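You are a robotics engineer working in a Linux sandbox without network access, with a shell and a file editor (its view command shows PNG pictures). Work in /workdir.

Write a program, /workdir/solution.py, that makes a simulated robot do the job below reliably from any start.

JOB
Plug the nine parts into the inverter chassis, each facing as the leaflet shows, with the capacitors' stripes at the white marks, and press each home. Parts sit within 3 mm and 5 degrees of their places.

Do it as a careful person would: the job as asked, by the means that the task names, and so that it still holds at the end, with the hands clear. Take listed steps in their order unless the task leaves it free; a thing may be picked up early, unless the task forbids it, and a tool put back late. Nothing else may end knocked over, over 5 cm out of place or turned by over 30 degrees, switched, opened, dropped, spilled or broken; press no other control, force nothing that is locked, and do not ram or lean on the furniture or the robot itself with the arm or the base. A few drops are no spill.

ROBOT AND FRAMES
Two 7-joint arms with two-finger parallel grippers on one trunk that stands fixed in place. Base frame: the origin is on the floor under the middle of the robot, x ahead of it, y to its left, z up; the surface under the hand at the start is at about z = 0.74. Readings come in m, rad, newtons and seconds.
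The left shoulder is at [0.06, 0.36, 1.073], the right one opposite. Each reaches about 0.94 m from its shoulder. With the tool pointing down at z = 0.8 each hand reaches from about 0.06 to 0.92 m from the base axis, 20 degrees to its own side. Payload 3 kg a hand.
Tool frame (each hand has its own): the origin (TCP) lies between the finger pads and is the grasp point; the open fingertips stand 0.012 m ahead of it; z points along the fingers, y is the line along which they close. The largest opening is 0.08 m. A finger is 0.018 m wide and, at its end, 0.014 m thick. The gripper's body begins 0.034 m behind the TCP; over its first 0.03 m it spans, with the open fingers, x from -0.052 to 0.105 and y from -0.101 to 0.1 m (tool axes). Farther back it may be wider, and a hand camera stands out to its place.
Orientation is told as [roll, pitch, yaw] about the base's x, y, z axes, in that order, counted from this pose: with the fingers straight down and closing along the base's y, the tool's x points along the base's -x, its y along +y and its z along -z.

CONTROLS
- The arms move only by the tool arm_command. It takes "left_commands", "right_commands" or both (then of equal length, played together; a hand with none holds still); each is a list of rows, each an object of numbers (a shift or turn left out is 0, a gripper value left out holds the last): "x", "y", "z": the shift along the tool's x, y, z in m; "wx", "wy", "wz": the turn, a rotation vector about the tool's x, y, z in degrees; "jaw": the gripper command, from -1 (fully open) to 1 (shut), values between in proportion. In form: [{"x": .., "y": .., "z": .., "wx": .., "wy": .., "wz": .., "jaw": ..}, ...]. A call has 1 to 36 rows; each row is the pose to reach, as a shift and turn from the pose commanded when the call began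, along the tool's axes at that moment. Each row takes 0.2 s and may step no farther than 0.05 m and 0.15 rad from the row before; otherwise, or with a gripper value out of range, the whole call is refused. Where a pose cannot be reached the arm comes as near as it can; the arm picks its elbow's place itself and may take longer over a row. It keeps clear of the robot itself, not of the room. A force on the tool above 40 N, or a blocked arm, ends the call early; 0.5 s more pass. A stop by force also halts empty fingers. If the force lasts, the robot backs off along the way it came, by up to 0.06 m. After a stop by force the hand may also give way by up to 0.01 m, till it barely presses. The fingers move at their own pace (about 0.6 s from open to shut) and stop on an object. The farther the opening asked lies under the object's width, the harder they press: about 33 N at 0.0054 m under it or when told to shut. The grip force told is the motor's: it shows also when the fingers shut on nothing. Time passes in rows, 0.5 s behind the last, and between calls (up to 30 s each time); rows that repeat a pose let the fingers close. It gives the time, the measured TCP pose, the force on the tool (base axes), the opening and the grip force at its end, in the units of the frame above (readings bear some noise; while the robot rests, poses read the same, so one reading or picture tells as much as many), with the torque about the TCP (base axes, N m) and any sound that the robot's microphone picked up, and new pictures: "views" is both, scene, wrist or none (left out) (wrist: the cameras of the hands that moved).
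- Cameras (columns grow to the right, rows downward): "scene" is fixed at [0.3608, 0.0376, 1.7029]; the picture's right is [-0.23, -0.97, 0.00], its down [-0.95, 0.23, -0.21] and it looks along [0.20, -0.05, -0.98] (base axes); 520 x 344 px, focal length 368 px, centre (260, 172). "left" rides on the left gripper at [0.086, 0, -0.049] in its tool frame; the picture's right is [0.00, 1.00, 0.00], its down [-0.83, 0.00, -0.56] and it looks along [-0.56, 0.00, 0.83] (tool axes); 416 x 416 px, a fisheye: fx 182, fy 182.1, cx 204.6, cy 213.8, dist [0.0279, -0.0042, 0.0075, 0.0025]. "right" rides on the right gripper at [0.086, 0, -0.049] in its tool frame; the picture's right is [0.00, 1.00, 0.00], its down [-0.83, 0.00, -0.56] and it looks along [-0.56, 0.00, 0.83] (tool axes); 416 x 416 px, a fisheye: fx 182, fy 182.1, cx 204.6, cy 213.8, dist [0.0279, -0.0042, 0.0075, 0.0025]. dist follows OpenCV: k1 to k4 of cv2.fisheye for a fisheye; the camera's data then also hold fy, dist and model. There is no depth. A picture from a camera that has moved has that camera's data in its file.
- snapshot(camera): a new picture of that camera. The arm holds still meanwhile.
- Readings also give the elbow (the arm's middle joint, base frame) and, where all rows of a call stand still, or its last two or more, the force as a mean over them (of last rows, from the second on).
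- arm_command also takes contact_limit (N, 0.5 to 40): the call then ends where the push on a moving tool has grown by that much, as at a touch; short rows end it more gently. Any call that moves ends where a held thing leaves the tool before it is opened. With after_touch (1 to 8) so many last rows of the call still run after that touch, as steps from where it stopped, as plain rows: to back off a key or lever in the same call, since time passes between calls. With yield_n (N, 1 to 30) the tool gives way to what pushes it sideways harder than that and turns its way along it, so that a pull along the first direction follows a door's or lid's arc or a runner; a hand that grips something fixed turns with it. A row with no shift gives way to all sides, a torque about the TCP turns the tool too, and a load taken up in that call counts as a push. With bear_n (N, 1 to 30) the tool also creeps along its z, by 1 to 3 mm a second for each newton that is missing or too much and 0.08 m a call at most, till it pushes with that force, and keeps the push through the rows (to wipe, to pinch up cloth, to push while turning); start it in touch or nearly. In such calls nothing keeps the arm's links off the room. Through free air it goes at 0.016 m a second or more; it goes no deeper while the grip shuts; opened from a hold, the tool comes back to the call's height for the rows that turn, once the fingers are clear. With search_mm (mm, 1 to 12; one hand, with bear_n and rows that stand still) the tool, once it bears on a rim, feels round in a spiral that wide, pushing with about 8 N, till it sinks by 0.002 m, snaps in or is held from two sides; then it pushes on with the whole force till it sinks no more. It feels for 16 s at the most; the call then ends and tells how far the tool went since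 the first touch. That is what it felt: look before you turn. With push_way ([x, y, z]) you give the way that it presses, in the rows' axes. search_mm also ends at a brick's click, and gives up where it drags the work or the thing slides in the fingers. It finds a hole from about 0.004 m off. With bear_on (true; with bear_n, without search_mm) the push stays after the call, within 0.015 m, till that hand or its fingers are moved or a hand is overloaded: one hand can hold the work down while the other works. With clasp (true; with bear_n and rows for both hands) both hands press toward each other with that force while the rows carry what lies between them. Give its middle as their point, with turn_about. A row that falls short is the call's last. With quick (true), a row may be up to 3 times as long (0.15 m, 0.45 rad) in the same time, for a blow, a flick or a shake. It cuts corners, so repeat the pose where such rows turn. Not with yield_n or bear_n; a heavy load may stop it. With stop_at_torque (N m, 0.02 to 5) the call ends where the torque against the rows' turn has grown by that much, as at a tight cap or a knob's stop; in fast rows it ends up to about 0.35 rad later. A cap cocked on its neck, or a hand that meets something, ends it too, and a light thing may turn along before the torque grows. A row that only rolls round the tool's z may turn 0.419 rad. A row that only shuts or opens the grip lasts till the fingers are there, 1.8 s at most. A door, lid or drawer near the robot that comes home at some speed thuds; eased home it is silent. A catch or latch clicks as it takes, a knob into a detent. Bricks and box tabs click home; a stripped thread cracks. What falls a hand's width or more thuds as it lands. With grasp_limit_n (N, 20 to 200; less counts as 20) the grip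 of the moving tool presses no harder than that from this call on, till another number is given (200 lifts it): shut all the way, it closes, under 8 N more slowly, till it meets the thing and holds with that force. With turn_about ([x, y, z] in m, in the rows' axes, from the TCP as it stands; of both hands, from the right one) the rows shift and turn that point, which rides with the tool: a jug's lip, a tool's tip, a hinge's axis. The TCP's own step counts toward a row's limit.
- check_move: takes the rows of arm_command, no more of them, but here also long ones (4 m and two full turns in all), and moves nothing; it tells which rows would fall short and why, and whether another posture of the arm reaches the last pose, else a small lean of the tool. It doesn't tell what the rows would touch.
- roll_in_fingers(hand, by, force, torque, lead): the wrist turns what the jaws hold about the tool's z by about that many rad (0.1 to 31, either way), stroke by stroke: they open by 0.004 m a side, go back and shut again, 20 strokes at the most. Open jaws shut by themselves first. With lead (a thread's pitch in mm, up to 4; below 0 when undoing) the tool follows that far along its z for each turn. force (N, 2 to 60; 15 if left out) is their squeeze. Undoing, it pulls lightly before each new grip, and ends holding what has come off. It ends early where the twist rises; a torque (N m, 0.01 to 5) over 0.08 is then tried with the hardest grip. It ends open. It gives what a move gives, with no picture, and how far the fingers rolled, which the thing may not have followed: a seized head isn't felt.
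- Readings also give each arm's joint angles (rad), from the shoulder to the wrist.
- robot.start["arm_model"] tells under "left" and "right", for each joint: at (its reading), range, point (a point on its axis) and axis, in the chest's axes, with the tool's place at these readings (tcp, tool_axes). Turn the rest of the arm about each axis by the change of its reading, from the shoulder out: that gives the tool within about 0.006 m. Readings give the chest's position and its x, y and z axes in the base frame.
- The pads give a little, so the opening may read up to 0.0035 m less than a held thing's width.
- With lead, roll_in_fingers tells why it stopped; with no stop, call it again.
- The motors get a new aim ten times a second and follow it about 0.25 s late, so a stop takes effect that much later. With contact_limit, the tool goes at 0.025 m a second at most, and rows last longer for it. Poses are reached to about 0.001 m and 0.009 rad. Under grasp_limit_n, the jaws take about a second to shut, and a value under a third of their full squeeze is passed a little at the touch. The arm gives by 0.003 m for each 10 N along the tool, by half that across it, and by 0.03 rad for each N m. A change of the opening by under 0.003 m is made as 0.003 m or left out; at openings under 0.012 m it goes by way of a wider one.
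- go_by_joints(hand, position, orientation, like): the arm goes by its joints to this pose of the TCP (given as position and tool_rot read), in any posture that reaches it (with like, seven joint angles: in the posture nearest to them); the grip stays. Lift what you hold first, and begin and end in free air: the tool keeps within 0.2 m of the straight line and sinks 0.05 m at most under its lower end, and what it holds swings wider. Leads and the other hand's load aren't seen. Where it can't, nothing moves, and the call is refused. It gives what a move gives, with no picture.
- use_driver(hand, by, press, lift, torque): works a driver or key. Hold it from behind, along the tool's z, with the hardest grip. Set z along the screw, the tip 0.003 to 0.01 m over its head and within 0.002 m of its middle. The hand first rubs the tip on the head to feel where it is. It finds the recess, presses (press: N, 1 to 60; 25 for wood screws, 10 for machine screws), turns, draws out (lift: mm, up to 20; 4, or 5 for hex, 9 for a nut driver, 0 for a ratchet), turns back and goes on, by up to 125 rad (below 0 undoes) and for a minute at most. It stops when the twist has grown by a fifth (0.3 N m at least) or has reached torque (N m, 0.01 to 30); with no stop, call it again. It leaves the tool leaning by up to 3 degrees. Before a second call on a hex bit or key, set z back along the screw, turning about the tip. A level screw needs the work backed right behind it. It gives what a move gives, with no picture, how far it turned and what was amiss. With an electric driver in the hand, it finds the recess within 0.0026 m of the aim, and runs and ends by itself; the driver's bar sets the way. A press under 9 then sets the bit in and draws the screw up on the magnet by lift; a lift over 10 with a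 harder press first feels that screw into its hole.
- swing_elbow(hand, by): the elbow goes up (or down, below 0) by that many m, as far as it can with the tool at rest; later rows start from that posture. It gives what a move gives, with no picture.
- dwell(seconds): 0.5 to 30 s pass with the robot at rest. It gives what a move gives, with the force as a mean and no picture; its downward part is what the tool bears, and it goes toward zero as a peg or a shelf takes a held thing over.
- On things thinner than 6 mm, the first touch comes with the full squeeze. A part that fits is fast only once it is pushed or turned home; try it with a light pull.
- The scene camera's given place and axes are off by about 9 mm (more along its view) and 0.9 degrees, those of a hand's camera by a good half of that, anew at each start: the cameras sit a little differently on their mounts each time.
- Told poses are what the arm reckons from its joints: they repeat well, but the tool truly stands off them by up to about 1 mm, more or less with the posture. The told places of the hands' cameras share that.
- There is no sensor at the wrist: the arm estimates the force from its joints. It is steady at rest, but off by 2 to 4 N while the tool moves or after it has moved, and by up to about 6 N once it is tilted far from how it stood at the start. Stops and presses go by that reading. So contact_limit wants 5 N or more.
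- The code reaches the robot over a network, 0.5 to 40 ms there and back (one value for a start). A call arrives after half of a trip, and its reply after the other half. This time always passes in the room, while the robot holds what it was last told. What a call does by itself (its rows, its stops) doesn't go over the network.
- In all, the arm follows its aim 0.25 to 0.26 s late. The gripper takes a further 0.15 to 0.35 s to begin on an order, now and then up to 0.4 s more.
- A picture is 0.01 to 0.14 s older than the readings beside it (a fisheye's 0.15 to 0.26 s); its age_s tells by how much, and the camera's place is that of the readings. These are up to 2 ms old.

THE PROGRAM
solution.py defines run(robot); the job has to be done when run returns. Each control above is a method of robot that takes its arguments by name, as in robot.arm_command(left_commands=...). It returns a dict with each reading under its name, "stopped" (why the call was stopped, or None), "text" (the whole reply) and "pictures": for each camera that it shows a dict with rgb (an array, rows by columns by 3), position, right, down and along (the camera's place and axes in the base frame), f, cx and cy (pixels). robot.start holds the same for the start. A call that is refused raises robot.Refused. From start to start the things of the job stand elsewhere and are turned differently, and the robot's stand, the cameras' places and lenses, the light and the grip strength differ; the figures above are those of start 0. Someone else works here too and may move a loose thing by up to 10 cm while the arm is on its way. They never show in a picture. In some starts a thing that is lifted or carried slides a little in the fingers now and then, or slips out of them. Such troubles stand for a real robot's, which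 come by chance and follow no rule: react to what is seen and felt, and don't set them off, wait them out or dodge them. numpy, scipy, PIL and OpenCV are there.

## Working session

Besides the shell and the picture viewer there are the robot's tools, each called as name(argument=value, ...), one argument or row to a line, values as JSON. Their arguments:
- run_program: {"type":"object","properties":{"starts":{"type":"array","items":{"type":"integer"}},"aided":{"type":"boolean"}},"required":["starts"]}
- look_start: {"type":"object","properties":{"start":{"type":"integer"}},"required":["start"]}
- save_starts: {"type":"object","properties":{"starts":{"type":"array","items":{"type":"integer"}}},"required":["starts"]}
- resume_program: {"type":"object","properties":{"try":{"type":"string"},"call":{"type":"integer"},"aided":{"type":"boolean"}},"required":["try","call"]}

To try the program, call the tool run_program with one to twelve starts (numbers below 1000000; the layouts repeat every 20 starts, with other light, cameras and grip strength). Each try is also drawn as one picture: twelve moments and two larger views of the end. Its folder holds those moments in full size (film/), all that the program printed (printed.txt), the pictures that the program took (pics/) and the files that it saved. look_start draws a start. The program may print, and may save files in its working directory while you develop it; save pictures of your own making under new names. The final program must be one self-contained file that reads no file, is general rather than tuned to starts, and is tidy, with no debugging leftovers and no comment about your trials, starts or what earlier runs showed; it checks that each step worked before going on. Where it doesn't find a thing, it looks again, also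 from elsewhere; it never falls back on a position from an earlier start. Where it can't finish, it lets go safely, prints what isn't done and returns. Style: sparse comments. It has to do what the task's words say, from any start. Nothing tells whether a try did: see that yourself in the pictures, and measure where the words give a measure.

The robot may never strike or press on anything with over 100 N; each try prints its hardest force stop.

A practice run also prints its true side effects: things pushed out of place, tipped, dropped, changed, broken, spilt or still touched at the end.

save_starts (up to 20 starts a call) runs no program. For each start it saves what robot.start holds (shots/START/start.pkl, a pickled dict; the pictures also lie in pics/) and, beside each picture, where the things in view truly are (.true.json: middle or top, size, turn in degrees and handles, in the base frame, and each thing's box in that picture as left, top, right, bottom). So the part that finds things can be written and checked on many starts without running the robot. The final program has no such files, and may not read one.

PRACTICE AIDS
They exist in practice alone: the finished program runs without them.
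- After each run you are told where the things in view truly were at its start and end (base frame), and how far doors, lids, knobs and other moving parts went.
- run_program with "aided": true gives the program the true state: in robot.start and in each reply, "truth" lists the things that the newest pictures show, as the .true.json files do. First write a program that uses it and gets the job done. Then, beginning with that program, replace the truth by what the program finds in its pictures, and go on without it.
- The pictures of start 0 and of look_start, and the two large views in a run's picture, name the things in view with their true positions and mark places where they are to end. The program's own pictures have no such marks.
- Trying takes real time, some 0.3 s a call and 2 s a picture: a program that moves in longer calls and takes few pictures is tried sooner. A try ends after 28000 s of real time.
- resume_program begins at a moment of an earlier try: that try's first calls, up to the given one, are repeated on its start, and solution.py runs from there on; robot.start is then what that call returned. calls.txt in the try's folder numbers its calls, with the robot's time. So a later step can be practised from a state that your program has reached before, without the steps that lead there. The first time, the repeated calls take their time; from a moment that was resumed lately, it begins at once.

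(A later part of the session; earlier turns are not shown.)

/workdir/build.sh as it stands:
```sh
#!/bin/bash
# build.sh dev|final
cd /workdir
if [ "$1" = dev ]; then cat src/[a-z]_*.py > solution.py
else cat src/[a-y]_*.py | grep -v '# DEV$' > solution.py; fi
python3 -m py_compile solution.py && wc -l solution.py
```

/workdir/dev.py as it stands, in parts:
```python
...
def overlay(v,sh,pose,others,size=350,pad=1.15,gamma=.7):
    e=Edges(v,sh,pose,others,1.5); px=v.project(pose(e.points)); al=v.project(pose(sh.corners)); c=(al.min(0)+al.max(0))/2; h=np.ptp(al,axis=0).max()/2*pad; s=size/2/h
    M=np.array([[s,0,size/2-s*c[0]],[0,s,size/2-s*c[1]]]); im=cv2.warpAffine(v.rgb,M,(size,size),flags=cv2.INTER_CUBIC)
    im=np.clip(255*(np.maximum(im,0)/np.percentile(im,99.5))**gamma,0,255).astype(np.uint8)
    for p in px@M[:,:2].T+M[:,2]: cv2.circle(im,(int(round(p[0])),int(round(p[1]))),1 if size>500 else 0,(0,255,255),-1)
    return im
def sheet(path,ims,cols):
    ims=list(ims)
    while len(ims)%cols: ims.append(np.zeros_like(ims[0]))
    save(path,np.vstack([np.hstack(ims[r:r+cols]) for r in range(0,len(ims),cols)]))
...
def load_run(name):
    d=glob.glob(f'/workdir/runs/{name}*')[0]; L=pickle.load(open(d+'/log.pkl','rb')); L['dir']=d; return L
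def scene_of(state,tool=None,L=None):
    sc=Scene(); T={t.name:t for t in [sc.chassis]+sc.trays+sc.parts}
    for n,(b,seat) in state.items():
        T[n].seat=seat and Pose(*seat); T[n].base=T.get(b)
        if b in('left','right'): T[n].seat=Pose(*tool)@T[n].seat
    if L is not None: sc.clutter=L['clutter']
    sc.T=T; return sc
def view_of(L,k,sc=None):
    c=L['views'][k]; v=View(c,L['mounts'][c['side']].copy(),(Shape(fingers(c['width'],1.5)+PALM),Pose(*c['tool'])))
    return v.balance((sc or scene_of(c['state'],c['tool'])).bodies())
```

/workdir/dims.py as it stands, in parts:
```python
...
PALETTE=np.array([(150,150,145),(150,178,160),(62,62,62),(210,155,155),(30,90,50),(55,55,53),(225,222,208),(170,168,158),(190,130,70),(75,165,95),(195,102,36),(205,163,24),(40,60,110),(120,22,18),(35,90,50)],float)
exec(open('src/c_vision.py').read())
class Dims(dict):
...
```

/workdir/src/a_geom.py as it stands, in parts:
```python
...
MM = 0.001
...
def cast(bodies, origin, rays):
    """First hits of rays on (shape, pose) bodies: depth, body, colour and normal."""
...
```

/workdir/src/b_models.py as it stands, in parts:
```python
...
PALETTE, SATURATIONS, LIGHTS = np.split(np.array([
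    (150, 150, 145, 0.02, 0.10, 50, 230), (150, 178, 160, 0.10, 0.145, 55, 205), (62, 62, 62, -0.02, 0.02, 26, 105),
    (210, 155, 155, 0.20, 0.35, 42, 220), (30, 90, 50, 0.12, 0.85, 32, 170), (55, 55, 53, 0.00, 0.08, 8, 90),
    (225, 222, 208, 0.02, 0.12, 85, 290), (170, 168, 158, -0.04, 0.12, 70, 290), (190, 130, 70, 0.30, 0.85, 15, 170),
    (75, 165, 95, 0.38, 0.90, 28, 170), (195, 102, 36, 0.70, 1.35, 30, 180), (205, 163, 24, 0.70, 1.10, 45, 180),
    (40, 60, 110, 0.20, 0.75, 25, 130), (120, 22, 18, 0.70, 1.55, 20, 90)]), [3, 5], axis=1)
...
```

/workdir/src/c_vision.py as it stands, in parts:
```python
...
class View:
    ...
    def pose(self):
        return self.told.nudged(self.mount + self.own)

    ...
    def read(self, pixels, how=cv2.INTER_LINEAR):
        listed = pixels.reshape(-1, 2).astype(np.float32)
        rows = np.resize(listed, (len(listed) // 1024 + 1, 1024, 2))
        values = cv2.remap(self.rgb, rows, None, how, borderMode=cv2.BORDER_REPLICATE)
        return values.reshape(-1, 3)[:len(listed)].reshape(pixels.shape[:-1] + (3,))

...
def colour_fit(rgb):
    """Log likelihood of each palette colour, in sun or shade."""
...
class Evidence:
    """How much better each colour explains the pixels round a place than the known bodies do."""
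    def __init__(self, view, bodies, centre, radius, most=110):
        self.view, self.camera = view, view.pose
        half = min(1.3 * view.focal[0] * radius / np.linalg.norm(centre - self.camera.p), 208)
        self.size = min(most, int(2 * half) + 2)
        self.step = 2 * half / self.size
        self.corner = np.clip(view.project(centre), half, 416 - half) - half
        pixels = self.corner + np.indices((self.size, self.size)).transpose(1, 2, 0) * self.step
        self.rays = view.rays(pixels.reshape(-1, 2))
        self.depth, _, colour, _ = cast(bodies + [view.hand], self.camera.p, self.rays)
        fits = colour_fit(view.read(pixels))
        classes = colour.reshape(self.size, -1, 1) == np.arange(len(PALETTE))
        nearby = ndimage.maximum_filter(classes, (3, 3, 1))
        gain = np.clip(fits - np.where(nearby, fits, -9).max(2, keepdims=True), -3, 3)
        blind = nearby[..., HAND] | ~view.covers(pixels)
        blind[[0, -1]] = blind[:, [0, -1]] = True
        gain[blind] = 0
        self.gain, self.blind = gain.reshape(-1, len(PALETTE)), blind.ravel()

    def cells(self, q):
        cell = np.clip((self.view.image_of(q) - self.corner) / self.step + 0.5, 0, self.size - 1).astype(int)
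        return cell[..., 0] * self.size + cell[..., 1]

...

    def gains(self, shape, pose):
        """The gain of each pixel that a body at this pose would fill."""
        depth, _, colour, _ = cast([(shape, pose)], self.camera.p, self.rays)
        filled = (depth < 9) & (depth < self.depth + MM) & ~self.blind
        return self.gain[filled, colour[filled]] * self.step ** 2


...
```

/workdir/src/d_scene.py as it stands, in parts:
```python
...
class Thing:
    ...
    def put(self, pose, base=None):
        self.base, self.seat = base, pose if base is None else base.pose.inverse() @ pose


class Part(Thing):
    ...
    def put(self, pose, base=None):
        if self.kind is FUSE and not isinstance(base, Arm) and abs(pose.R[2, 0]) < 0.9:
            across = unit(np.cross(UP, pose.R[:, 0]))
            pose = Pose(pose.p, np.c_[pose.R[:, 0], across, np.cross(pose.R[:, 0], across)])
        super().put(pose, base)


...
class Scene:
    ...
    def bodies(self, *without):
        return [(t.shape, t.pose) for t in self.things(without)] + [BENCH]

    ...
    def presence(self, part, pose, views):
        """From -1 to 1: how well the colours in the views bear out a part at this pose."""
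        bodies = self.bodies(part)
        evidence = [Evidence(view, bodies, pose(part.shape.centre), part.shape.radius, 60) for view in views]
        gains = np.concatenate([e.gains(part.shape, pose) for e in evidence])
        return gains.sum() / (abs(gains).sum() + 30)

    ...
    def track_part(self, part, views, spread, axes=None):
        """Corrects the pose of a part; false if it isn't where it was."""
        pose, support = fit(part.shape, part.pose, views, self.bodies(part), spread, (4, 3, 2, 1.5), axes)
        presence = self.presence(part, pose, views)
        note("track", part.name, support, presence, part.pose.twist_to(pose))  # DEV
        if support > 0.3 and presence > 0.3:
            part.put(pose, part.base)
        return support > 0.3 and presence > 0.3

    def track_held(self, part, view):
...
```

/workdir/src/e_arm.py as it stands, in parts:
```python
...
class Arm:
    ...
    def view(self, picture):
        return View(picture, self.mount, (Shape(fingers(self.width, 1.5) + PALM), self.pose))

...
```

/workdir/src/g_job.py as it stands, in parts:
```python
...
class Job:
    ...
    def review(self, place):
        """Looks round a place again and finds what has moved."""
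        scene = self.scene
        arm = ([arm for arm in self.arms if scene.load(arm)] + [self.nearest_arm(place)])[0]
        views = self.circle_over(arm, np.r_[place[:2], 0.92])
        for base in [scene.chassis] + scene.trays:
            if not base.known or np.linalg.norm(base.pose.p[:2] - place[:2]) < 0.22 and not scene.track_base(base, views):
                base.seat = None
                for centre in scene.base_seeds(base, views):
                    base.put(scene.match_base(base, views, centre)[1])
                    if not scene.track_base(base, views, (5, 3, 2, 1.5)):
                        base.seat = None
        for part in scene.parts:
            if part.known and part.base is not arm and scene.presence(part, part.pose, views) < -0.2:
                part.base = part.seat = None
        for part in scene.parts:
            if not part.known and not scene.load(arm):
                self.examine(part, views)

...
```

```bash
cd /workdir && cat runs/010_start13/notes.txt | cut -c1-220
```

```text
   1.9 v6 calibrate left 0.69 [0.3 0.4 -7.0 | 0.07 -0.33 0.13] [0.5994, 0.0253, 0.7805] 23.25
   3.1 v11 calibrate right 0.76 [-0.5 4.4 -3.6 | -0.27 -0.48 -0.09] [0.5993, 0.025, 0.7806] 23.32
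   4.4 v14 trays [('capacitor tray', 154001), ('module tray', 203773)]
   4.5 v14 track module tray 0.73 [-0.7 -0.0 0.3 | 0.09 -0.03 1.24]
   4.5 v14 nest orange terminal block 0.95
   4.5 v14 nest control module -0.99
   4.5 v14 nest first driver card 0.60
   4.6 v14 nest second driver card 0.72
   4.6 v14 nest relay 0.99
   5.5 v17 trays [('capacitor tray', 212197)]
   5.6 v17 track capacitor tray 0.76 [-2.4 -1.7 0.1 | -0.19 -0.08 -0.15]
   5.6 v17 nest fuse 0.80
   5.6 v17 nest green terminal block -0.99
   5.6 v17 nest first capacitor 0.82
   5.6 v17 nest second capacitor 0.90
   6.8 v17 seeds green terminal block [[0.594, 0.41, 0.748], [0.754, 0.298, 0.768], [0.75, 0.334, 0.768], [0.818, -0.042, 0.748]]
   7.4 v17 match green terminal block [(5160, 127, 0), (3318, -53, 172), (3001, 39, 148), (4222, -53, 0), (3825, -56, 176), (3035, 126, 175), (3257, -51, 99), (2853, 134, 171)]
   7.9 v17 match green terminal block [(529, 25, 112), (179, 35, 102), (296, -35, 71), (241, 150, 24), (91, 92, 156), (321, -95, 99), (282, 164, 104), (233, -96, 91)]
   8.4 v17 match green terminal block [(239, 49, 89), (106, 90, 162), (178, -22, 79), (209, -178, 144), (203, 2, 168), (198, 177, 155), (181, -68, 90), (143, 108, 13)]
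   8.9 v17 match green terminal block [(39, 65, 90), (68, -43, 101), (34, 170, 109), (90, -80, 95), (70, 173, 70), (25, 84, 99), (-60, -173, 5), (43, 71, 85)]
   9.6 v20 match green terminal block [(8984, 127, 0), (8266, -53, 0), (8277, -53, 0), (8984, 127, 0), (5751, -52, 178), (5049, 128, 176), (3950, 81, 87), (4615, 43, 90)]
   9.6 v20 track green terminal block 0.77 0.94 [0.0 -0.0 0.0 | -0.01 -0.01 -0.01]
   9.6 v20 found green terminal block [0.5932, 0.4077, 0.7546] 126.82 0.35
  10.1 v20 seeds control module [[0.554, -0.122, 0.7535], [0.542, -0.158, 0.7535], [0.75, -0.286, 0.768], [0.75, -0.318, 0.768]]
  11.1 v20 match control module [(14728, -112, 1), (8618, 68, 0), (8714, 68, 0), (7957, 69, 24), (8684, 68, 0), (7995, -112, 37), (7601, 69, 26), (6925, 72, 35)]
  12.1 v20 match control module [(14896, -112, 0), (14857, -112, 1), (14834, -112, 1), (11974, -112, 12), (8025, 68, 0), (14685, -112, 1), (7951, 68, 1), (5293, 67, 31)]
  13.1 v20 match control module [(3652, -89, 58), (3154, 97, 83), (3012, -91, 79), (3635, 94, 38), (3538, 94, 50), (3228, 91, 29), (2658, -89, 79), (2993, -91, 27)]
  14.0 v20 match control module [(2356, -95, 37), (2090, -66, 119), (1853, 91, 28), (2126, 94, 46), (2371, -90, 64), (2072, 104, 125), (2090, -88, 93), (1736, 107, 87)]
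  15.2 v23 match control module [(19904, -112, 1), (19891, -112, 1), (19916, -112, 1), (19916, -112, 1), (19903, -112, 1), (19915, -112, 1), (10199, 67, 1), (10195, 67, 0)]
  15.3 v23 track control module 0.68 0.95 [-0.0 0.0 0.0 | 0.02 0.02 0.01]
  15.3 v23 found control module [0.5405, -0.1401, 0.7579] -112.39 0.63
  15.4 v23 plan fuse left 2.39 [0.0, 0.0, 0.0095] 0.21 0.01 13.20 chassis [0.5355, -0.009, 0.7919] 0.01
  15.4 v23 check 11 every row is in reach
  15.5 v24 track capacitor tray 0.82 [0.1 0.3 -0.1 | -0.07 -0.12 0.06]
  15.5 v24 track fuse 0.55 0.63 [-0.7 -0.3 0.2 | 0.01 -0.36 -1.32]
  15.6 v24 grip 12.20 [0.5 -0.3 0.0 | 0.11 0.19 0.00] [0.4, -0.6, 1.7]
  15.6 v25 track chassis 0.66 [0.4 0.4 -0.6 | -0.06 -0.02 0.40]
  15.7 v25 held fuse 0.95 1365 [-1.1 -0.2 0.9 | -0.00 -1.82 0.04] 0.45 1454 [-2.3 -0.2 -3.3 | -0.00 8.35 -0.01] 0.24 1116 [-7.0 0.5 5.8 | -0.02 -26.89 0.09]
  15.7 v25 press 27 137.80 snap [0.7, -0.7, 1.6] stopped in row 6 (left hand): it sank and bears again, or is held from two sides; the commanded pose is now the measured one
  15.7 v25 plug fuse True [1.6 -0.0 -0.1 | -0.35 -0.79 -0.14]
  15.8 v26 track chassis 0.63 [0.1 -0.7 -0.2 | -0.06 -0.06 -0.51]
  15.9 v26 track fuse 0.81 0.83 [-0.2 -0.1 0.4 | 0.02 -0.47 -0.15]
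  16.5 v26 plan green terminal block left 1.31 [0.0, 0.0, 0.025] 0.35 0.08 16.00 chassis [0.5394, -0.0576, 0.7804] 0.08
  16.5 v26 check 10 every row is in reach
  16.6 v27 track green terminal block 0.52 0.93 [-0.2 -0.4 -0.1 | -0.09 -0.01 -0.44]
  16.6 v27 grip 15.30 [-0.3 0.4 0.1 | 0.07 -0.13 0.07] [-0.2, 0.6, 0.3]
  16.7 v28 track chassis 0.52 [0.3 -0.1 -0.1 | -0.01 -0.07 0.03]
  16.8 v28 held green terminal block 0.89 1968 [-0.6 0.5 -0.3 | -0.04 1.07 0.13] 0.59 1626 [12.3 -0.2 -9.0 | -0.06 37.87 0.01] 0.82 1962 [-0.2 0.5 -0.6 | -0.04 1.61 0.14]
  16.8 v28 press 27 160.70 snap [0.0, -0.4, 1.5] stopped in row 6 (left hand): it sank and bears again, or is held from two sides; the commanded pose is now the measured one
  16.8 v28 plug green terminal block True [-0.4 0.1 0.9 | 0.20 -0.73 0.03]
  16.9 v29 track chassis 0.49 [-0.4 -0.1 -0.3 | -0.12 -0.02 -0.09]
  16.9 v29 track green terminal block 0.91 0.59 [-0.4 -0.0 0.3 | 0.13 -0.31 -0.90]
  17.6 v29 plan orange terminal block right 2.14 [-0.0006, 0.0, 0.0269] 12.03 12.02 16.00 chassis [0.6619, 0.1034, 0.7803] 0.12
  17.6 v29 check 12 every row is in reach
  17.6 v30 track module tray 0.62 [-0.2 -0.1 0.2 | 0.06 -0.04 -0.12]
  17.7 v30 track orange terminal block 0.65 0.96 [0.1 0.5 -0.1 | -0.01 -0.11 2.35]
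  17.7 v30 grip 15.00 [-0.5 0.7 0.4 | -0.08 -0.06 0.14] [-0.2, 0.0, -0.1]
  17.8 v31 track chassis 0.63 [-0.1 0.1 -0.2 | 0.02 0.02 0.70]
  17.9 v31 held orange terminal block 0.93 1719 [-0.4 0.2 0.1 | 0.07 -0.44 0.14] 0.37 1233 [2.3 0.7 -2.5 | 0.10 31.75 0.13] 0.85 1718 [-0.6 0.2 0.3 | 0.07 -0.57 0.14]
  17.9 v31 press 27 191.60 snap [-0.1, 0.9, -1.9] stopped in row 6 (right hand): it sank and bears again, or is held from two sides; the commanded pose is now the measured one
  17.9 v31 plug orange terminal block True [-0.3 0.2 0.5 | 0.19 0.27 -1.17]
  17.9 v32 track chassis 0.63 [0.0 1.5 0.2 | 0.01 0.00 -0.50]
  18.0 v32 track orange terminal block 0.90 0.97 [-0.9 -0.0 -0.1 | 0.27 0.03 -0.56]
  18.3 v32 plan control module right 1.78 [0.0, -0.0, 0.0276] 0.63 0.01 21.80 chassis [0.6116, -0.023, 0.7809] 0.01
  18.3 v32 check 14 every row is in reach
  18.4 v33 track control module 0.69 0.87 [0.8 -0.4 0.2 | -0.13 0.39 0.08]
  18.4 v33 grip 21.10 [-0.2 0.1 -0.6 | -0.03 -0.12 0.20] [-0.9, 1.4, 0.8]
  18.5 v34 track chassis 0.68 [-0.1 -0.9 -0.0 | -0.08 0.05 -0.03]
  18.6 v34 held control module 0.74 6188 [-0.2 0.5 0.1 | 0.06 -0.87 0.05] 0.68 6188 [0.0 0.4 -0.2 | 0.07 -0.55 0.18] 0.43 2533 [1.1 0.1 -6.6 | 0.01 48.29 -0.08]
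  18.7 v34 press 27 217.20 snap [1.5, 1.0, -5.1] stopped in row 6 (right hand): it sank and bears again, or is held from two sides; the commanded pose is now the measured one
  18.7 v34 plug control module True [-0.6 -0.5 1.7 | -0.54 -1.20 0.31]
  18.7 v35 track chassis 0.72 [0.1 -0.2 -0.5 | -0.07 -0.01 -0.08]
  18.8 v35 track control module 0.76 0.92 [-0.7 -0.0 1.0 | -0.24 -0.91 0.02]
  19.3 v35 plan first driver card right 2.14 [-0.0023, -0.0006, 0.0415] 0.07 0.07 10.90 chassis [0.6077, 0.0264, 0.7802] 0.07
  19.3 v35 check 12 every row is in reach
  19.3 v36 track module tray 0.82 [0.1 -0.3 0.4 | 0.01 -0.10 0.05]
  19.4 v36 track first driver card 0.84 0.56 [0.0 -0.2 -0.1 | -0.19 -0.11 -0.08]
  19.4 v36 grip 10.20 [-0.1 -0.3 -0.1 | 0.07 -0.62 0.01] [0.4, -0.2, -1.1]
  19.5 v37 track chassis 0.68 [-0.1 0.3 -0.3 | -0.01 -0.04 0.13]
  19.6 v37 held first driver card 0.87 1354 [-0.3 0.1 -0.0 | -0.11 0.49 0.10] 0.67 1305 [0.8 0.3 4.4 | -0.02 -20.43 -0.02] 0.51 834 [-1.9 0.3 -5.4 | 0.02 23.65 -0.23]
  19.6 v37 press 27 241.30 snap [-0.6, 0.4, 0.0] stopped in row 6 (right hand): it sank and bears again, or is held from two sides; the commanded pose is now the measured one
  19.6 v37 plug first driver card True [0.1 0.0 0.6 | 0.47 -0.67 0.64]
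  19.7 v38 track chassis 0.68 [0.3 -0.0 -0.1 | -0.02 0.03 -0.08]
  19.7 v38 track first driver card 0.77 0.66 [0.6 0.2 2.3 | -0.05 0.84 0.25]
  20.2 v38 plan second driver card right 2.33 [-0.0027, -0.0006, 0.0415] 8.10 7.97 10.90 chassis [0.6683, 0.0529, 0.7806] 0.04
  20.2 v38 check 13 every row is in reach
  20.3 v39 track module tray 0.76 [0.3 0.6 0.3 | 0.05 -0.08 -0.18]
  20.3 v39 track second driver card 0.86 0.15 [0.5 -0.6 0.1 | -0.56 -0.05 -0.16]
  20.3 v39 TROUBLE second driver card it isn't where it was
  20.5 v42 track module tray 0.78 [0.1 -0.5 -0.2 | 0.06 -0.07 0.21]
  20.8 v42 seeds green terminal block [[0.646, 0.058, 0.7887], [0.814, -0.034, 0.748], [0.818, 0.058, 0.7685], [0.558, 0.006, 0.8037]]
  21.4 v42 match green terminal block [(116, -166, 89), (170, 163, 97), (186, -179, 92), (201, 64, 108), (139, 81, 113), (193, 170, 94), (194, 78, 169), (79, -76, 163)]
  21.8 v42 match green terminal block [(105, -73, 91), (76, 77, 82), (98, 97, 91), (142, 79, 65), (152, -105, 72), (71, 45, 75), (87, 83, 86), (43, -140, 66)]
  22.3 v42 match green terminal block [(25, 0, 52), (6, 146, 91), (14, 91, 77), (25, -72, 62), (12, -116, 68), (27, 113, 61), (15, -20, 61), (8, 111, 78)]
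  22.9 v42 match green terminal block [(-13, 39, 22), (16, -174, 124), (-52, -72, 149), (-30, 23, 106), (17, 124, 157), (41, -158, 6), (29, -83, 85), (7, -62, 6)]
  23.7 v45 match green terminal block [(124, -89, 115), (-30, -134, 83), (0, -89, 6), (0, 24, 0), (0, 92, 4), (0, -155, 1), (-658, -171, 158), (-333, -175, 108)]
  23.7 v45 track green terminal block 0.22 0.15 [0.1 0.2 0.2 | -0.02 -0.35 0.96]
  24.4 v48 match green terminal block [(583, -139, 86), (867, 109, 83), (665, -48, 114), (886, 32, 21), (817, -145, 6), (566, 103, 89), (842, 57, 79), (835, -164, 19)]
  24.4 v48 track green terminal block 0.24 0.53 [-0.5 -0.2 -0.1 | -0.83 1.26 -2.08]
  25.3 v51 match green terminal block [(2106, 22, 3), (1634, -159, 1), (991, -158, 177), (529, -177, 82), (682, 21, 178), (831, -60, 97), (763, -21, 101), (768, 148, 95)]
  25.3 v51 track green terminal block 0.79 0.68 [-0.0 -0.1 -0.0 | -0.19 0.05 0.00]
  25.3 v51 found green terminal block [0.5399, -0.0581, 0.7952] 21.55 2.75
  25.9 v51 plan second driver card right 2.33 [-0.0027, -0.0006, 0.0415] 8.07 7.97 10.90 chassis [0.6683, 0.0529, 0.7806] 0.04
  25.9 v51 check 13 every row is in reach
  26.0 v52 track module tray 0.75 [-0.3 0.2 0.3 | 0.05 -0.10 -0.24]
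  26.0 v52 track second driver card 0.84 0.35 [0.5 -0.6 0.1 | -0.60 -0.05 -0.20]
  26.0 v52 grip 10.20 [0.0 -0.2 0.5 | 0.02 0.16 -0.23] [0.5, -0.6, 1.4]
  26.1 v53 track chassis 0.55 [0.1 0.5 -0.2 | 0.04 -0.01 -0.06]
  26.2 v53 held second driver card 0.82 519 [0.8 0.3 -0.1 | 0.08 -0.92 -0.14] 0.47 132 [4.3 0.2 18.3 | -0.24 -40.67 0.08] 0.62 481 [4.4 0.3 -2.3 | 0.13 4.60 -0.14]
  26.2 v53 press 27 340.80 snap [-0.1, -0.5, -0.5] stopped in row 6 (right hand): it sank and bears again, or is held from two sides; the commanded pose is now the measured one
  26.2 v53 plug second driver card True [-0.6 -0.2 1.2 | 0.42 0.67 -0.12]
  26.3 v54 track chassis 0.60 [-0.2 -0.4 -0.3 | -0.03 -0.01 0.14]
  26.3 v54 track second driver card 0.76 0.94 [-0.4 0.0 0.7 | 0.91 0.26 -0.47]
  27.3 v54 plan relay right 1.41 [0.0, -0.0002, 0.034] 4.06 3.97 28.50 chassis [0.6117, 0.0831, 0.7804] 0.03
  27.3 v54 check 16 every row is in reach
  27.4 v55 track module tray 0.86 [-0.0 -0.5 0.2 | 0.13 -0.11 0.07]
  27.4 v55 track relay 0.83 0.99 [0.1 0.1 -0.5 | 0.34 0.03 0.68]
  27.5 v55 grip 28.60 [-0.5 -0.1 0.3 | -0.08 0.05 0.02] [-0.1, 1.1, 1.7]
  27.6 v56 track chassis 0.63 [-0.6 0.1 -0.2 | -0.13 0.07 0.07]
  27.7 v56 held relay 0.82 7993 [-0.1 -0.4 0.2 | -0.11 -1.93 0.08] 0.67 7934 [-2.6 -0.4 -0.3 | -0.18 11.12 0.07] 0.57 7622 [-0.4 0.8 -3.3 | -0.05 24.43 0.13]
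  27.7 v56 press 27 373.00 snap [-1.0, 0.5, 1.9] stopped in row 6 (right hand): it sank and bears again, or is held from two sides; the commanded pose is now the measured one
  27.7 v56 plug relay True [0.1 1.4 0.9 | -0.90 0.85 -0.39]
  27.8 v57 track chassis 0.66 [-0.3 0.2 -0.3 | -0.09 -0.05 0.01]
  27.8 v57 track relay 0.71 1.00 [0.7 0.2 0.0 | -3.52 0.40 -0.28]
  30.2 v57 plan first capacitor left 1.75 [0.0, 0.0, 0.043] 0.14 0.10 34.60 chassis [0.505, 0.0351, 0.7803] 0.10
  30.2 v57 check 12 every row is in reach
  30.3 v58 track capacitor tray 0.73 [-0.6 -1.6 -0.3 | 0.05 0.05 -0.48]
  30.3 v58 track first capacitor 0.82 0.87 [-0.1 0.4 0.0 | -0.01 0.37 0.72]
  30.3 v58 grip 34.00 [-0.6 0.5 -0.2 | -0.03 0.07 0.05] [0.3, -0.5, 2.1]
  30.4 v59 track chassis 0.71 [0.7 -0.1 -0.5 | -0.06 0.03 0.04]
  30.6 v59 held first capacitor 0.78 8257 [-0.0 -0.5 -0.3 | 0.08 -0.06 -0.02] 0.44 8355 [-8.1 -0.4 7.7 | -0.01 8.27 -0.00] 0.49 6415 [-3.6 -0.3 -0.8 | -0.09 -10.60 -0.02]
  30.6 v59 press 27 403.50 snap [0.2, 0.0, 2.3] stopped in row 6 (left hand): it sank and bears again, or is held from two sides; the commanded pose is now the measured one
  30.6 v59 plug first capacitor True [0.5 -0.3 0.9 | 0.56 0.18 -0.07]
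  30.7 v60 track chassis 0.68 [-0.2 -0.2 -0.4 | -0.01 -0.03 -0.23]
  30.7 v60 track first capacitor 0.87 0.96 [-0.1 0.2 0.7 | 0.37 0.44 0.19]
  33.2 v60 plan second capacitor left 1.78 [0.0, 0.0, 0.043] 0.07 0.04 34.60 chassis [0.5589, 0.0581, 0.7803] 0.04
  33.2 v60 check 12 every row is in reach
  33.2 v61 track capacitor tray 0.57 [1.0 -0.6 -0.4 | 0.03 0.03 0.13]
  33.3 v61 track second capacitor 0.66 0.88 [-0.5 0.5 0.3 | 0.03 0.22 0.31]
  33.3 v61 grip 34.00 [0.6 -0.0 -0.4 | 0.10 0.30 0.28] [0.2, -0.1, 1.6]
  33.4 v62 track chassis 0.73 [0.3 0.3 -0.5 | -0.02 -0.05 0.45]
  33.6 v62 held second capacitor 0.77 9350 [-0.3 -0.5 0.4 | -0.26 0.40 -0.02] 0.44 10068 [9.5 -0.4 -6.8 | -0.40 -5.76 -0.04] 0.57 6974 [-4.7 -0.5 -2.8 | -0.08 22.36 0.02]
  33.6 v62 press 27 428.80 snap [1.5, -0.9, 2.2] stopped in row 6 (left hand): it sank and bears again, or is held from two sides; the commanded pose is now the measured one
  33.6 v62 plug second capacitor True [0.6 -0.4 0.6 | 0.32 0.31 -0.17]
  33.7 v63 track chassis 0.75 [-0.3 0.1 -0.7 | -0.01 -0.06 -0.52]
  33.7 v63 track second capacitor 0.90 0.97 [0.0 0.1 0.6 | 0.29 0.18 0.18]
```

View /workdir/runs/010_start13/film.png

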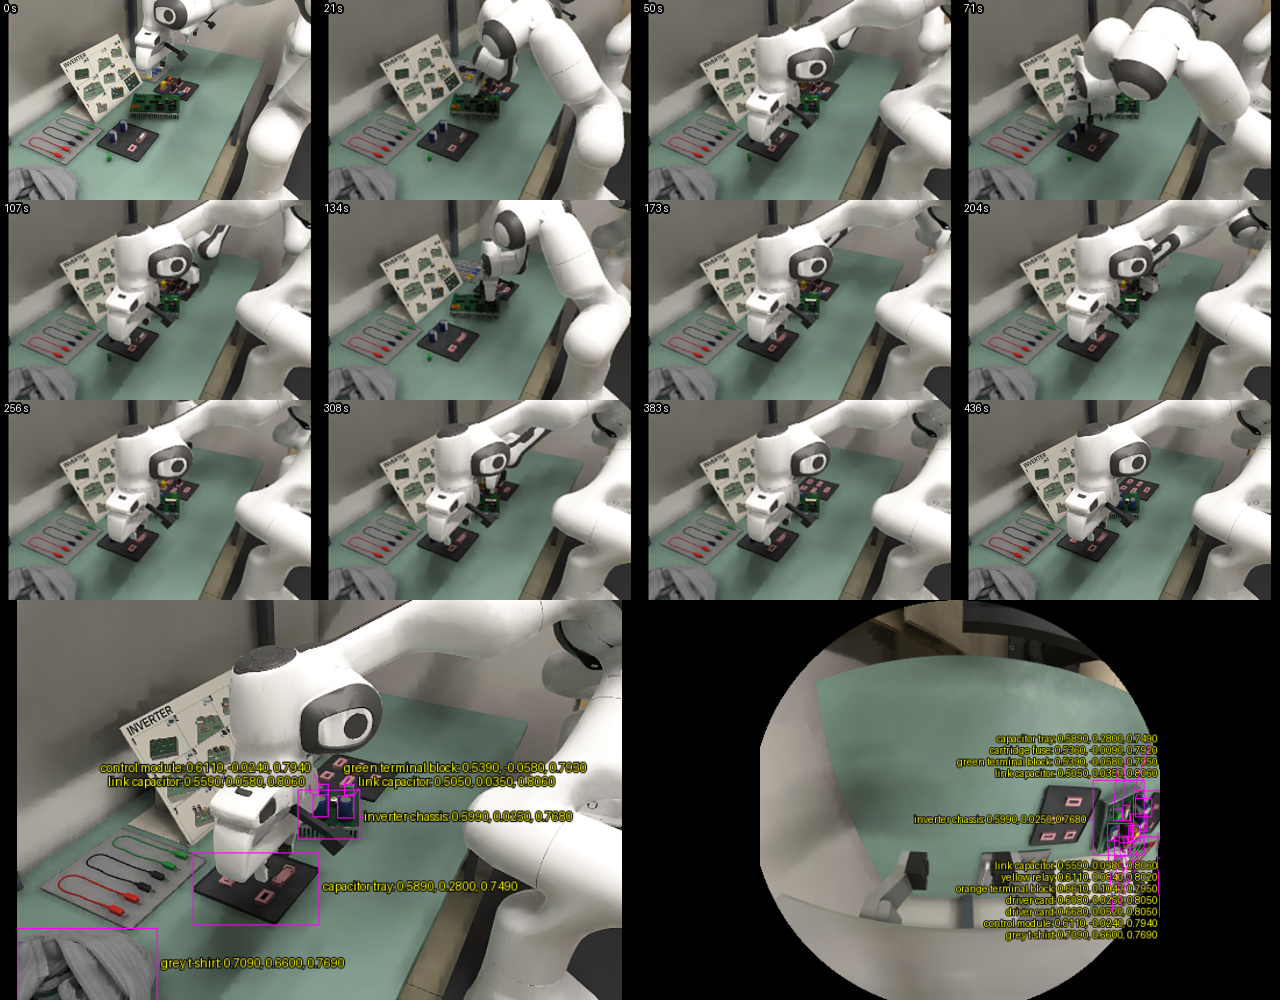

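```bash
cd /workdir
cat > t1.py <<'E'
exec(open('/workdir/dev.py').read())
L=load_run('010'); ims=[]
def gainmap(v,sc,part,pose,size=350):
    e=Evidence(v,sc.bodies(part),pose(part.shape.centre),part.shape.radius,60)
    depth,_,colour,_=cast([(part.shape,pose)],e.camera.p,e.rays)
    filled=(depth<9)&(depth<e.depth+MM)&~e.blind
    g=np.where(filled,e.gain[np.arange(len(filled)),colour],0).reshape(e.size,-1).T
    im=np.dstack([np.clip(-g,0,3)*85,np.clip(g,0,3)*85,filled.reshape(e.size,-1).T*60]).astype(np.uint8)
    return cv2.resize(im,(size,size),interpolation=cv2.INTER_NEAREST)
for k,n in((39,'second driver card'),(52,'second driver card'),(40,'green terminal block'),(41,'green terminal block'),(42,'green terminal block'),(29,'green terminal block')):
    c=L['views'][k]; sc=scene_of(c['state'],c['tool']); v=view_of(L,k,sc); p=sc.T[n]
    ims+=[overlay(v,p.shape,p.pose,sc.bodies(p),pad=1.4),gainmap(v,sc,p,p.pose)]
    print(k,sc.presence(p,p.pose,[v]))
sheet('v/a.png',ims,4)
E
python3 t1.py
```

```text
39 0.09637417162866758
52 0.3387460355846626
40 -0.12235892136354869
41 0.0
42 -0.5893666240348101
29 0.6590350050290835
```

View /workdir/v/a.png

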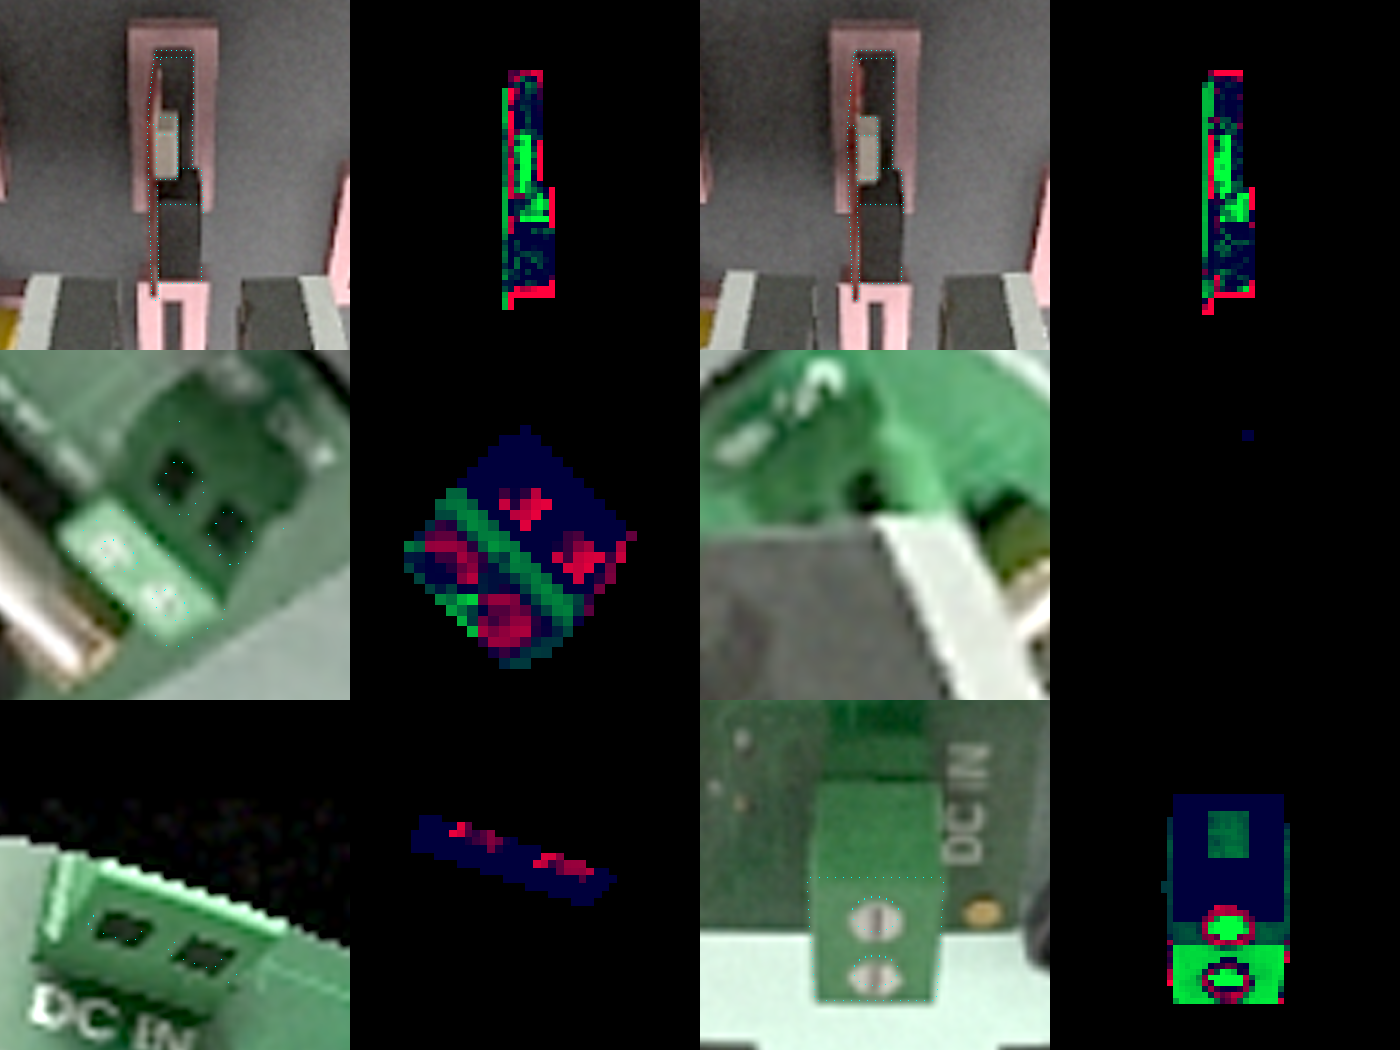

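```bash
cd /workdir && python3 - <<'E'
p='src/c_vision.py'; s=open(p).read()
s=s.replace("""        self.depth, _, colour, _ = cast(bodies + [view.hand], self.camera.p, self.rays)
        fits = colour_fit(view.read(pixels))
        classes = colour.reshape(self.size, -1, 1) == np.arange(len(PALETTE))
        nearby = ndimage.maximum_filter(classes, (3, 3, 1))
""","""        self.depth, _, self.colour, _ = cast(bodies + [view.hand], self.camera.p, self.rays)
        fits, nearby = colour_fit(view.read(pixels)), self.nearby(self.colour)
""")
s=s.replace("""    def cells(self, q):
        cell =""","""    def nearby(self, colour):
        return ndimage.maximum_filter(colour.reshape(self.size, -1, 1) == np.arange(len(PALETTE)), (3, 3, 1))

    def cells(self, q):
        cell =""")
s=s.replace("""    def gains(self, shape, pose):
        \"\"\"The gain of each pixel that a body at this pose would fill.\"\"\"
        depth, _, colour, _ = cast([(shape, pose)], self.camera.p, self.rays)
        filled = (depth < 9) & (depth < self.depth + MM) & ~self.blind
        return self.gain[filled, colour[filled]] * self.step ** 2
""","""    def gains(self, shape, pose, blurred=False):
        \"\"\"The gain of each pixel that a body at this pose would fill; if blurred, with any colour next to it.\"\"\"
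        depth, _, colour, _ = cast([(shape, pose)], self.camera.p, self.rays)
        filled = (depth < 9) & (depth < self.depth + MM) & ~self.blind
        if blurred:
            nearby = self.nearby(np.where(filled, colour, self.colour)).reshape(self.gain.shape)
            return np.where(nearby, self.gain, -3).max(1)[filled] * self.step ** 2
        return self.gain[filled, colour[filled]] * self.step ** 2
""")
open(p,'w').write(s)
p='src/d_scene.py'; s=open(p).read()
s=s.replace("gains = np.concatenate([e.gains(part.shape, pose) for e in evidence])","gains = np.concatenate([e.gains(part.shape, pose, blurred=True) for e in evidence])")
open(p,'w').write(s)
p='src/g_job.py'; s=open(p).read()
s=s.replace("""            if part.known and part.base is not arm and scene.presence(part, part.pose, views) < -0.2:""","""            if part.known and part.base is not arm and scene.presence(part, part.pose, views) < -0.4:""")
open(p,'w').write(s)
E
cat > t2.py <<'E'
exec(open('/workdir/dev.py').read())
L=load_run('010')
for k in range(24,len(L['views'])):
    c=L['views'][k]; sc=scene_of(c['state'],c['tool']); v=view_of(L,k,sc)
    row=[]
    for p in sc.parts:
        if not p.known: row.append('    -     '); continue
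        a=sc.presence(p,p.pose,[v]); 
        other=(p.holder.pose@p.nest) if p.base is sc.chassis else sc.chassis.pose@p.socket
        b=sc.presence(p,other,[v]); row.append('%5.2f/%5.2f'%(a,b))
    print(k,' '.join(row))
E
python3 t2.py; ./build.sh dev
```

```text
24  0.77/ 0.00  0.00/ 0.00  0.00/ 0.00  0.00/ 0.00  0.00/ 0.00  0.00/ 0.00  0.00/ 0.00  0.96/ 0.00  0.98/ 0.00
25  0.89/-0.31  0.87/-0.12  0.93/ 0.00  0.98/-0.96  0.52/-0.87  0.28/-0.69  0.99/-0.45  0.75/-1.00  0.83/-0.99
26  0.94/-0.91  0.82/ 0.02  0.95/ 0.00  0.97/-0.88  0.57/-0.89  0.26/-0.65  0.99/ 0.00  0.81/-1.00  0.79/-0.98
27  0.00/-0.92  0.93/ 0.00  0.00/ 0.00  0.00/ 0.00  0.00/ 0.00  0.00/ 0.00  0.00/ 0.00  0.00/ 0.00  0.89/ 0.00
28  0.97/ 0.00  0.93/ 0.64  0.96/ 0.00  0.97/-0.99  0.52/-0.99  0.08/ 0.00  0.99/-0.88  0.00/-1.00  0.00/-1.00
29  0.96/ 0.00  0.80/ 0.00  0.96/ 0.00  0.97/-1.00  0.55/-0.99  0.10/ 0.00  0.99/-0.92  0.00/-1.00  0.00/-1.00
30  0.00/ 0.00  0.00/ 0.00  0.98/ 0.00  0.95/ 0.00  0.00/ 0.00  0.94/ 0.00  0.98/ 0.00  0.00/ 0.00  0.00/ 0.00
31  0.00/-0.95  0.00/-0.95  0.94/ 0.81  0.00/-0.96  0.00/ 0.00  0.00/-0.99  0.96/-0.93  0.96/ 0.00  0.82/ 0.00
32  0.00/-0.94  0.00/-0.95  0.97/-0.66  0.00/-0.96  0.00/ 0.00  0.00/-0.98  0.96/-0.98  0.97/ 0.00  0.89/ 0.00
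33  0.00/ 0.00  0.00/ 0.00  0.00/-0.98  0.96/ 0.00  0.94/ 0.00  0.88/ 0.00  0.99/ 0.00  0.00/ 0.00  0.00/ 0.00
34  0.56/ 0.00  0.78/ 0.00  0.90/-0.91  0.99/ 0.11  0.87/-0.99  0.51/-0.95  0.99/-1.00  0.00/-0.99  0.00/-0.89
35  0.00/ 0.00  0.85/ 0.00  0.94/-0.91  0.96/-0.93  0.91/-0.99  0.50/-0.99  0.99/-1.00  0.00/-0.98  0.00/-0.89
36  0.00/ 0.00  0.00/ 0.00  0.00/-0.89  0.50/-0.99  0.62/ 0.00  0.81/ 0.00  0.99/ 0.00  0.00/ 0.00  0.00/ 0.00
37  0.00/-0.94  0.61/ 0.00  0.98/-0.89  0.88/-0.95  0.96/ 0.54  0.25/-0.97  0.98/-1.00  0.00/-0.95  0.00/-0.99
38  0.96/-0.94  0.00/ 0.00  0.97/-0.89  0.93/-0.95  0.93/-0.85  0.33/-0.88  0.98/-0.99  0.90/-0.87  0.00/-0.99
39  0.00/ 0.00  0.00/ 0.00  0.00/-0.94  0.00/-0.98  0.00/-0.93  0.50/ 0.00  0.98/ 0.00  0.00/ 0.00  0.00/ 0.00
40  0.94/-0.72  0.19/ 0.00  0.00/-0.97  0.93/-0.97  0.95/-0.75  0.92/-0.83  0.97/-0.92  0.00/-0.97  0.00/-0.96
41  0.37/ 0.00  0.00/ 0.00  0.55/-0.97  0.86/-0.98  0.76/-0.95  0.34/-0.88  0.98/-0.69  0.46/-0.89  0.00/ 0.00
42  0.00/ 0.00 -0.11/ 0.00  0.00/-0.97  0.85/-0.99  0.00/-0.98  0.35/ 0.00  0.98/ 0.00  0.00/ 0.00  0.00/ 0.00
43  0.99/-0.92  0.21/ 0.43  0.96/ 0.00  0.98/ 0.00  0.96/ 0.00  0.00/-0.79  0.00/-0.99  0.81/-0.99  0.65/-1.00
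44  0.94/ 0.00 -0.84/ 0.93  0.98/-0.63  0.83/ 0.00  0.99/ 0.00 -0.30/-0.99  0.96/-0.99  0.96/-0.99  0.00/-0.99
45  0.58/-0.87 -0.91/ 0.38  0.97/ 0.00  0.80/-0.95  0.91/-0.93  0.47/-0.99  0.99/-0.99  0.86/-0.97  0.90/-0.99
46  0.00/ 0.00  0.61/ 0.00  0.00/-0.92  0.98/ 0.00  0.00/-0.83 -0.37/ 0.00  0.99/ 0.00  0.00/ 0.00  0.00/ 0.00
47  0.00/ 0.00  0.38/ 0.00  0.00/ 0.00  0.98/ 0.00  0.93/ 0.00  0.00/ 0.00  1.00/-0.23  0.00/ 0.00  0.00/-0.49
48  0.00/ 0.00  0.27/ 0.00  0.91/-0.96  0.00/ 0.00  0.00/-0.89  0.00/-0.92  0.80/ 0.00  0.85/ 0.00  0.00/ 0.00
49  0.98/ 0.00  0.77/ 0.82  0.00/-0.96  0.99/-0.98  0.99/-0.87  0.38/ 0.00  0.99/-0.98  0.00/-0.99  0.00/-0.99
50  0.98/ 0.00  0.64/ 0.64  0.00/ 0.00  0.98/-0.99  0.93/-0.92  0.00/-0.76  0.99/-0.91  0.00/-0.99  0.00/-0.98
51  0.99/ 0.00  0.49/ 0.78  0.92/-0.95  0.98/-0.96  0.93/-0.96  0.01/ 0.11  0.98/-0.96  0.00/-1.00  0.00/-1.00
52  0.00/ 0.00  0.00/ 0.00  0.00/-0.94  0.00/-0.99  0.00/-0.95  0.70/ 0.00  0.97/ 0.00  0.00/ 0.00  0.00/ 0.00
53  0.06/-0.93  0.00/ 0.00  0.97/-0.93  0.87/ 0.00  0.64/-0.80  0.91/ 0.62  0.98/-0.99  0.91/ 0.00  0.80/ 0.00
54  0.78/-0.93  0.00/ 0.00  0.97/-0.91  0.85/ 0.00  0.59/-0.84  0.96/-0.66  0.98/-0.99  0.94/ 0.00  0.74/ 0.00
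55  0.00/ 0.00  0.00/ 0.00  0.00/-0.99  0.93/-1.00  0.00/-0.99  0.74/-0.99  0.99/ 0.00  0.00/ 0.00  0.00/ 0.00
56  0.95/ 0.00  0.02/ 0.02  0.98/ 0.00  0.98/ 0.00  0.98/ 0.00  0.99/ 0.00  1.00/ 0.18  0.83/-0.99  0.00/-1.00
57  0.97/-0.92  0.71/ 0.85  0.98/ 0.00  0.97/ 0.00  0.99/ 0.00  0.99/ 0.00  0.99/ 0.00  0.87/-0.99  0.00/-0.99
58  0.00/-0.93  0.00/ 0.00  0.96/ 0.00  0.00/ 0.00  0.00/ 0.00  0.93/ 0.00  0.00/ 0.00  0.97/ 0.00  0.98/ 0.00
59  0.81/-0.95  0.95/ 0.95  0.86/-0.92  0.00/-0.96  0.77/-0.96  0.00/-0.95  0.99/-0.50  0.98/ 0.57  0.58/-0.96
60  0.96/-0.96  0.91/ 0.91  0.87/-0.92  0.83/-0.96  0.95/-0.96  0.00/-0.95  0.98/ 0.00  0.99/-0.66  0.69/-0.95
61  0.00/-0.96  0.00/ 0.00  0.75/ 0.00  0.00/ 0.00  0.00/ 0.00  0.00/ 0.00  0.00/ 0.00  0.00/-0.97  0.97/ 0.00
62  0.97/-0.97  0.95/ 0.95  0.92/-0.92  0.92/-0.96 -0.05/-0.94  0.80/-0.94  0.98/-0.97  0.96/-0.87  0.99/ 0.46
63  0.96/-0.97  0.95/ 0.95  0.87/-0.92  0.90/-0.96  0.98/-0.93  0.96/-0.94  0.98/-0.97  0.96/-0.95  0.99/-0.97
1436 solution.py
```

```bash
cd /workdir && python3 - <<'E'
p='src/d_scene.py'; s=open(p).read()
s=s.replace("""        if support > 0.3 and presence > 0.3:
            part.put(pose, part.base)
        return support > 0.3 and presence > 0.3
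""","""        if support < 0.3 or support + presence < 0.9:
            return False
        part.put(pose, part.base)
        return True
""")
open(p,'w').write(s)
E
./build.sh dev
cat > brief.py <<'E'
import sys,glob,re
for r in sys.argv[1:]:
    for d in sorted(glob.glob(f'/workdir/runs/{r}*')):
        print('==',d.split('/')[-1])
        try: lines=open(d+'/notes.txt').read().splitlines()
        except Exception as e: print(e); continue
        for l in lines:
            w=l.split(); k=w[2]; show=False
            nums=[float(x) for x in re.findall(r'-?\d+\.\d+',' '.join(w[3:]))]
            if k in('TROUBLE','miss','refused','found','calibrate','EVENT'): show=True
            elif k=='check': show='every row' not in l
            elif k=='plan': show=' chassis ' not in l or nums[0]>5
            elif k=='press': show='snap' not in l
            elif k=='plug': show='True' not in l or max(map(abs,nums[:3]))>2 or max(map(abs,nums[3:6]))>2.5
            elif k=='nest': show=-0.7<nums[0]<0.55
            elif k=='held': show=nums[0]<0.65 or max(map(abs,nums[1:4]))>2 or abs(nums[5])>3.5
            elif k=='track':
                if 'chassis' in l or 'tray' in l: show=nums[0]<0.48 or (max(map(abs,nums[1:4]))>2.6)
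                else: show=nums[0]+nums[1]<1.15 or max(map(abs,nums[2:5]))>2.2 or max(map(abs,nums[5:8]))>4
            if show: print(l[7:200])
E
```

```text
1437 solution.py
```

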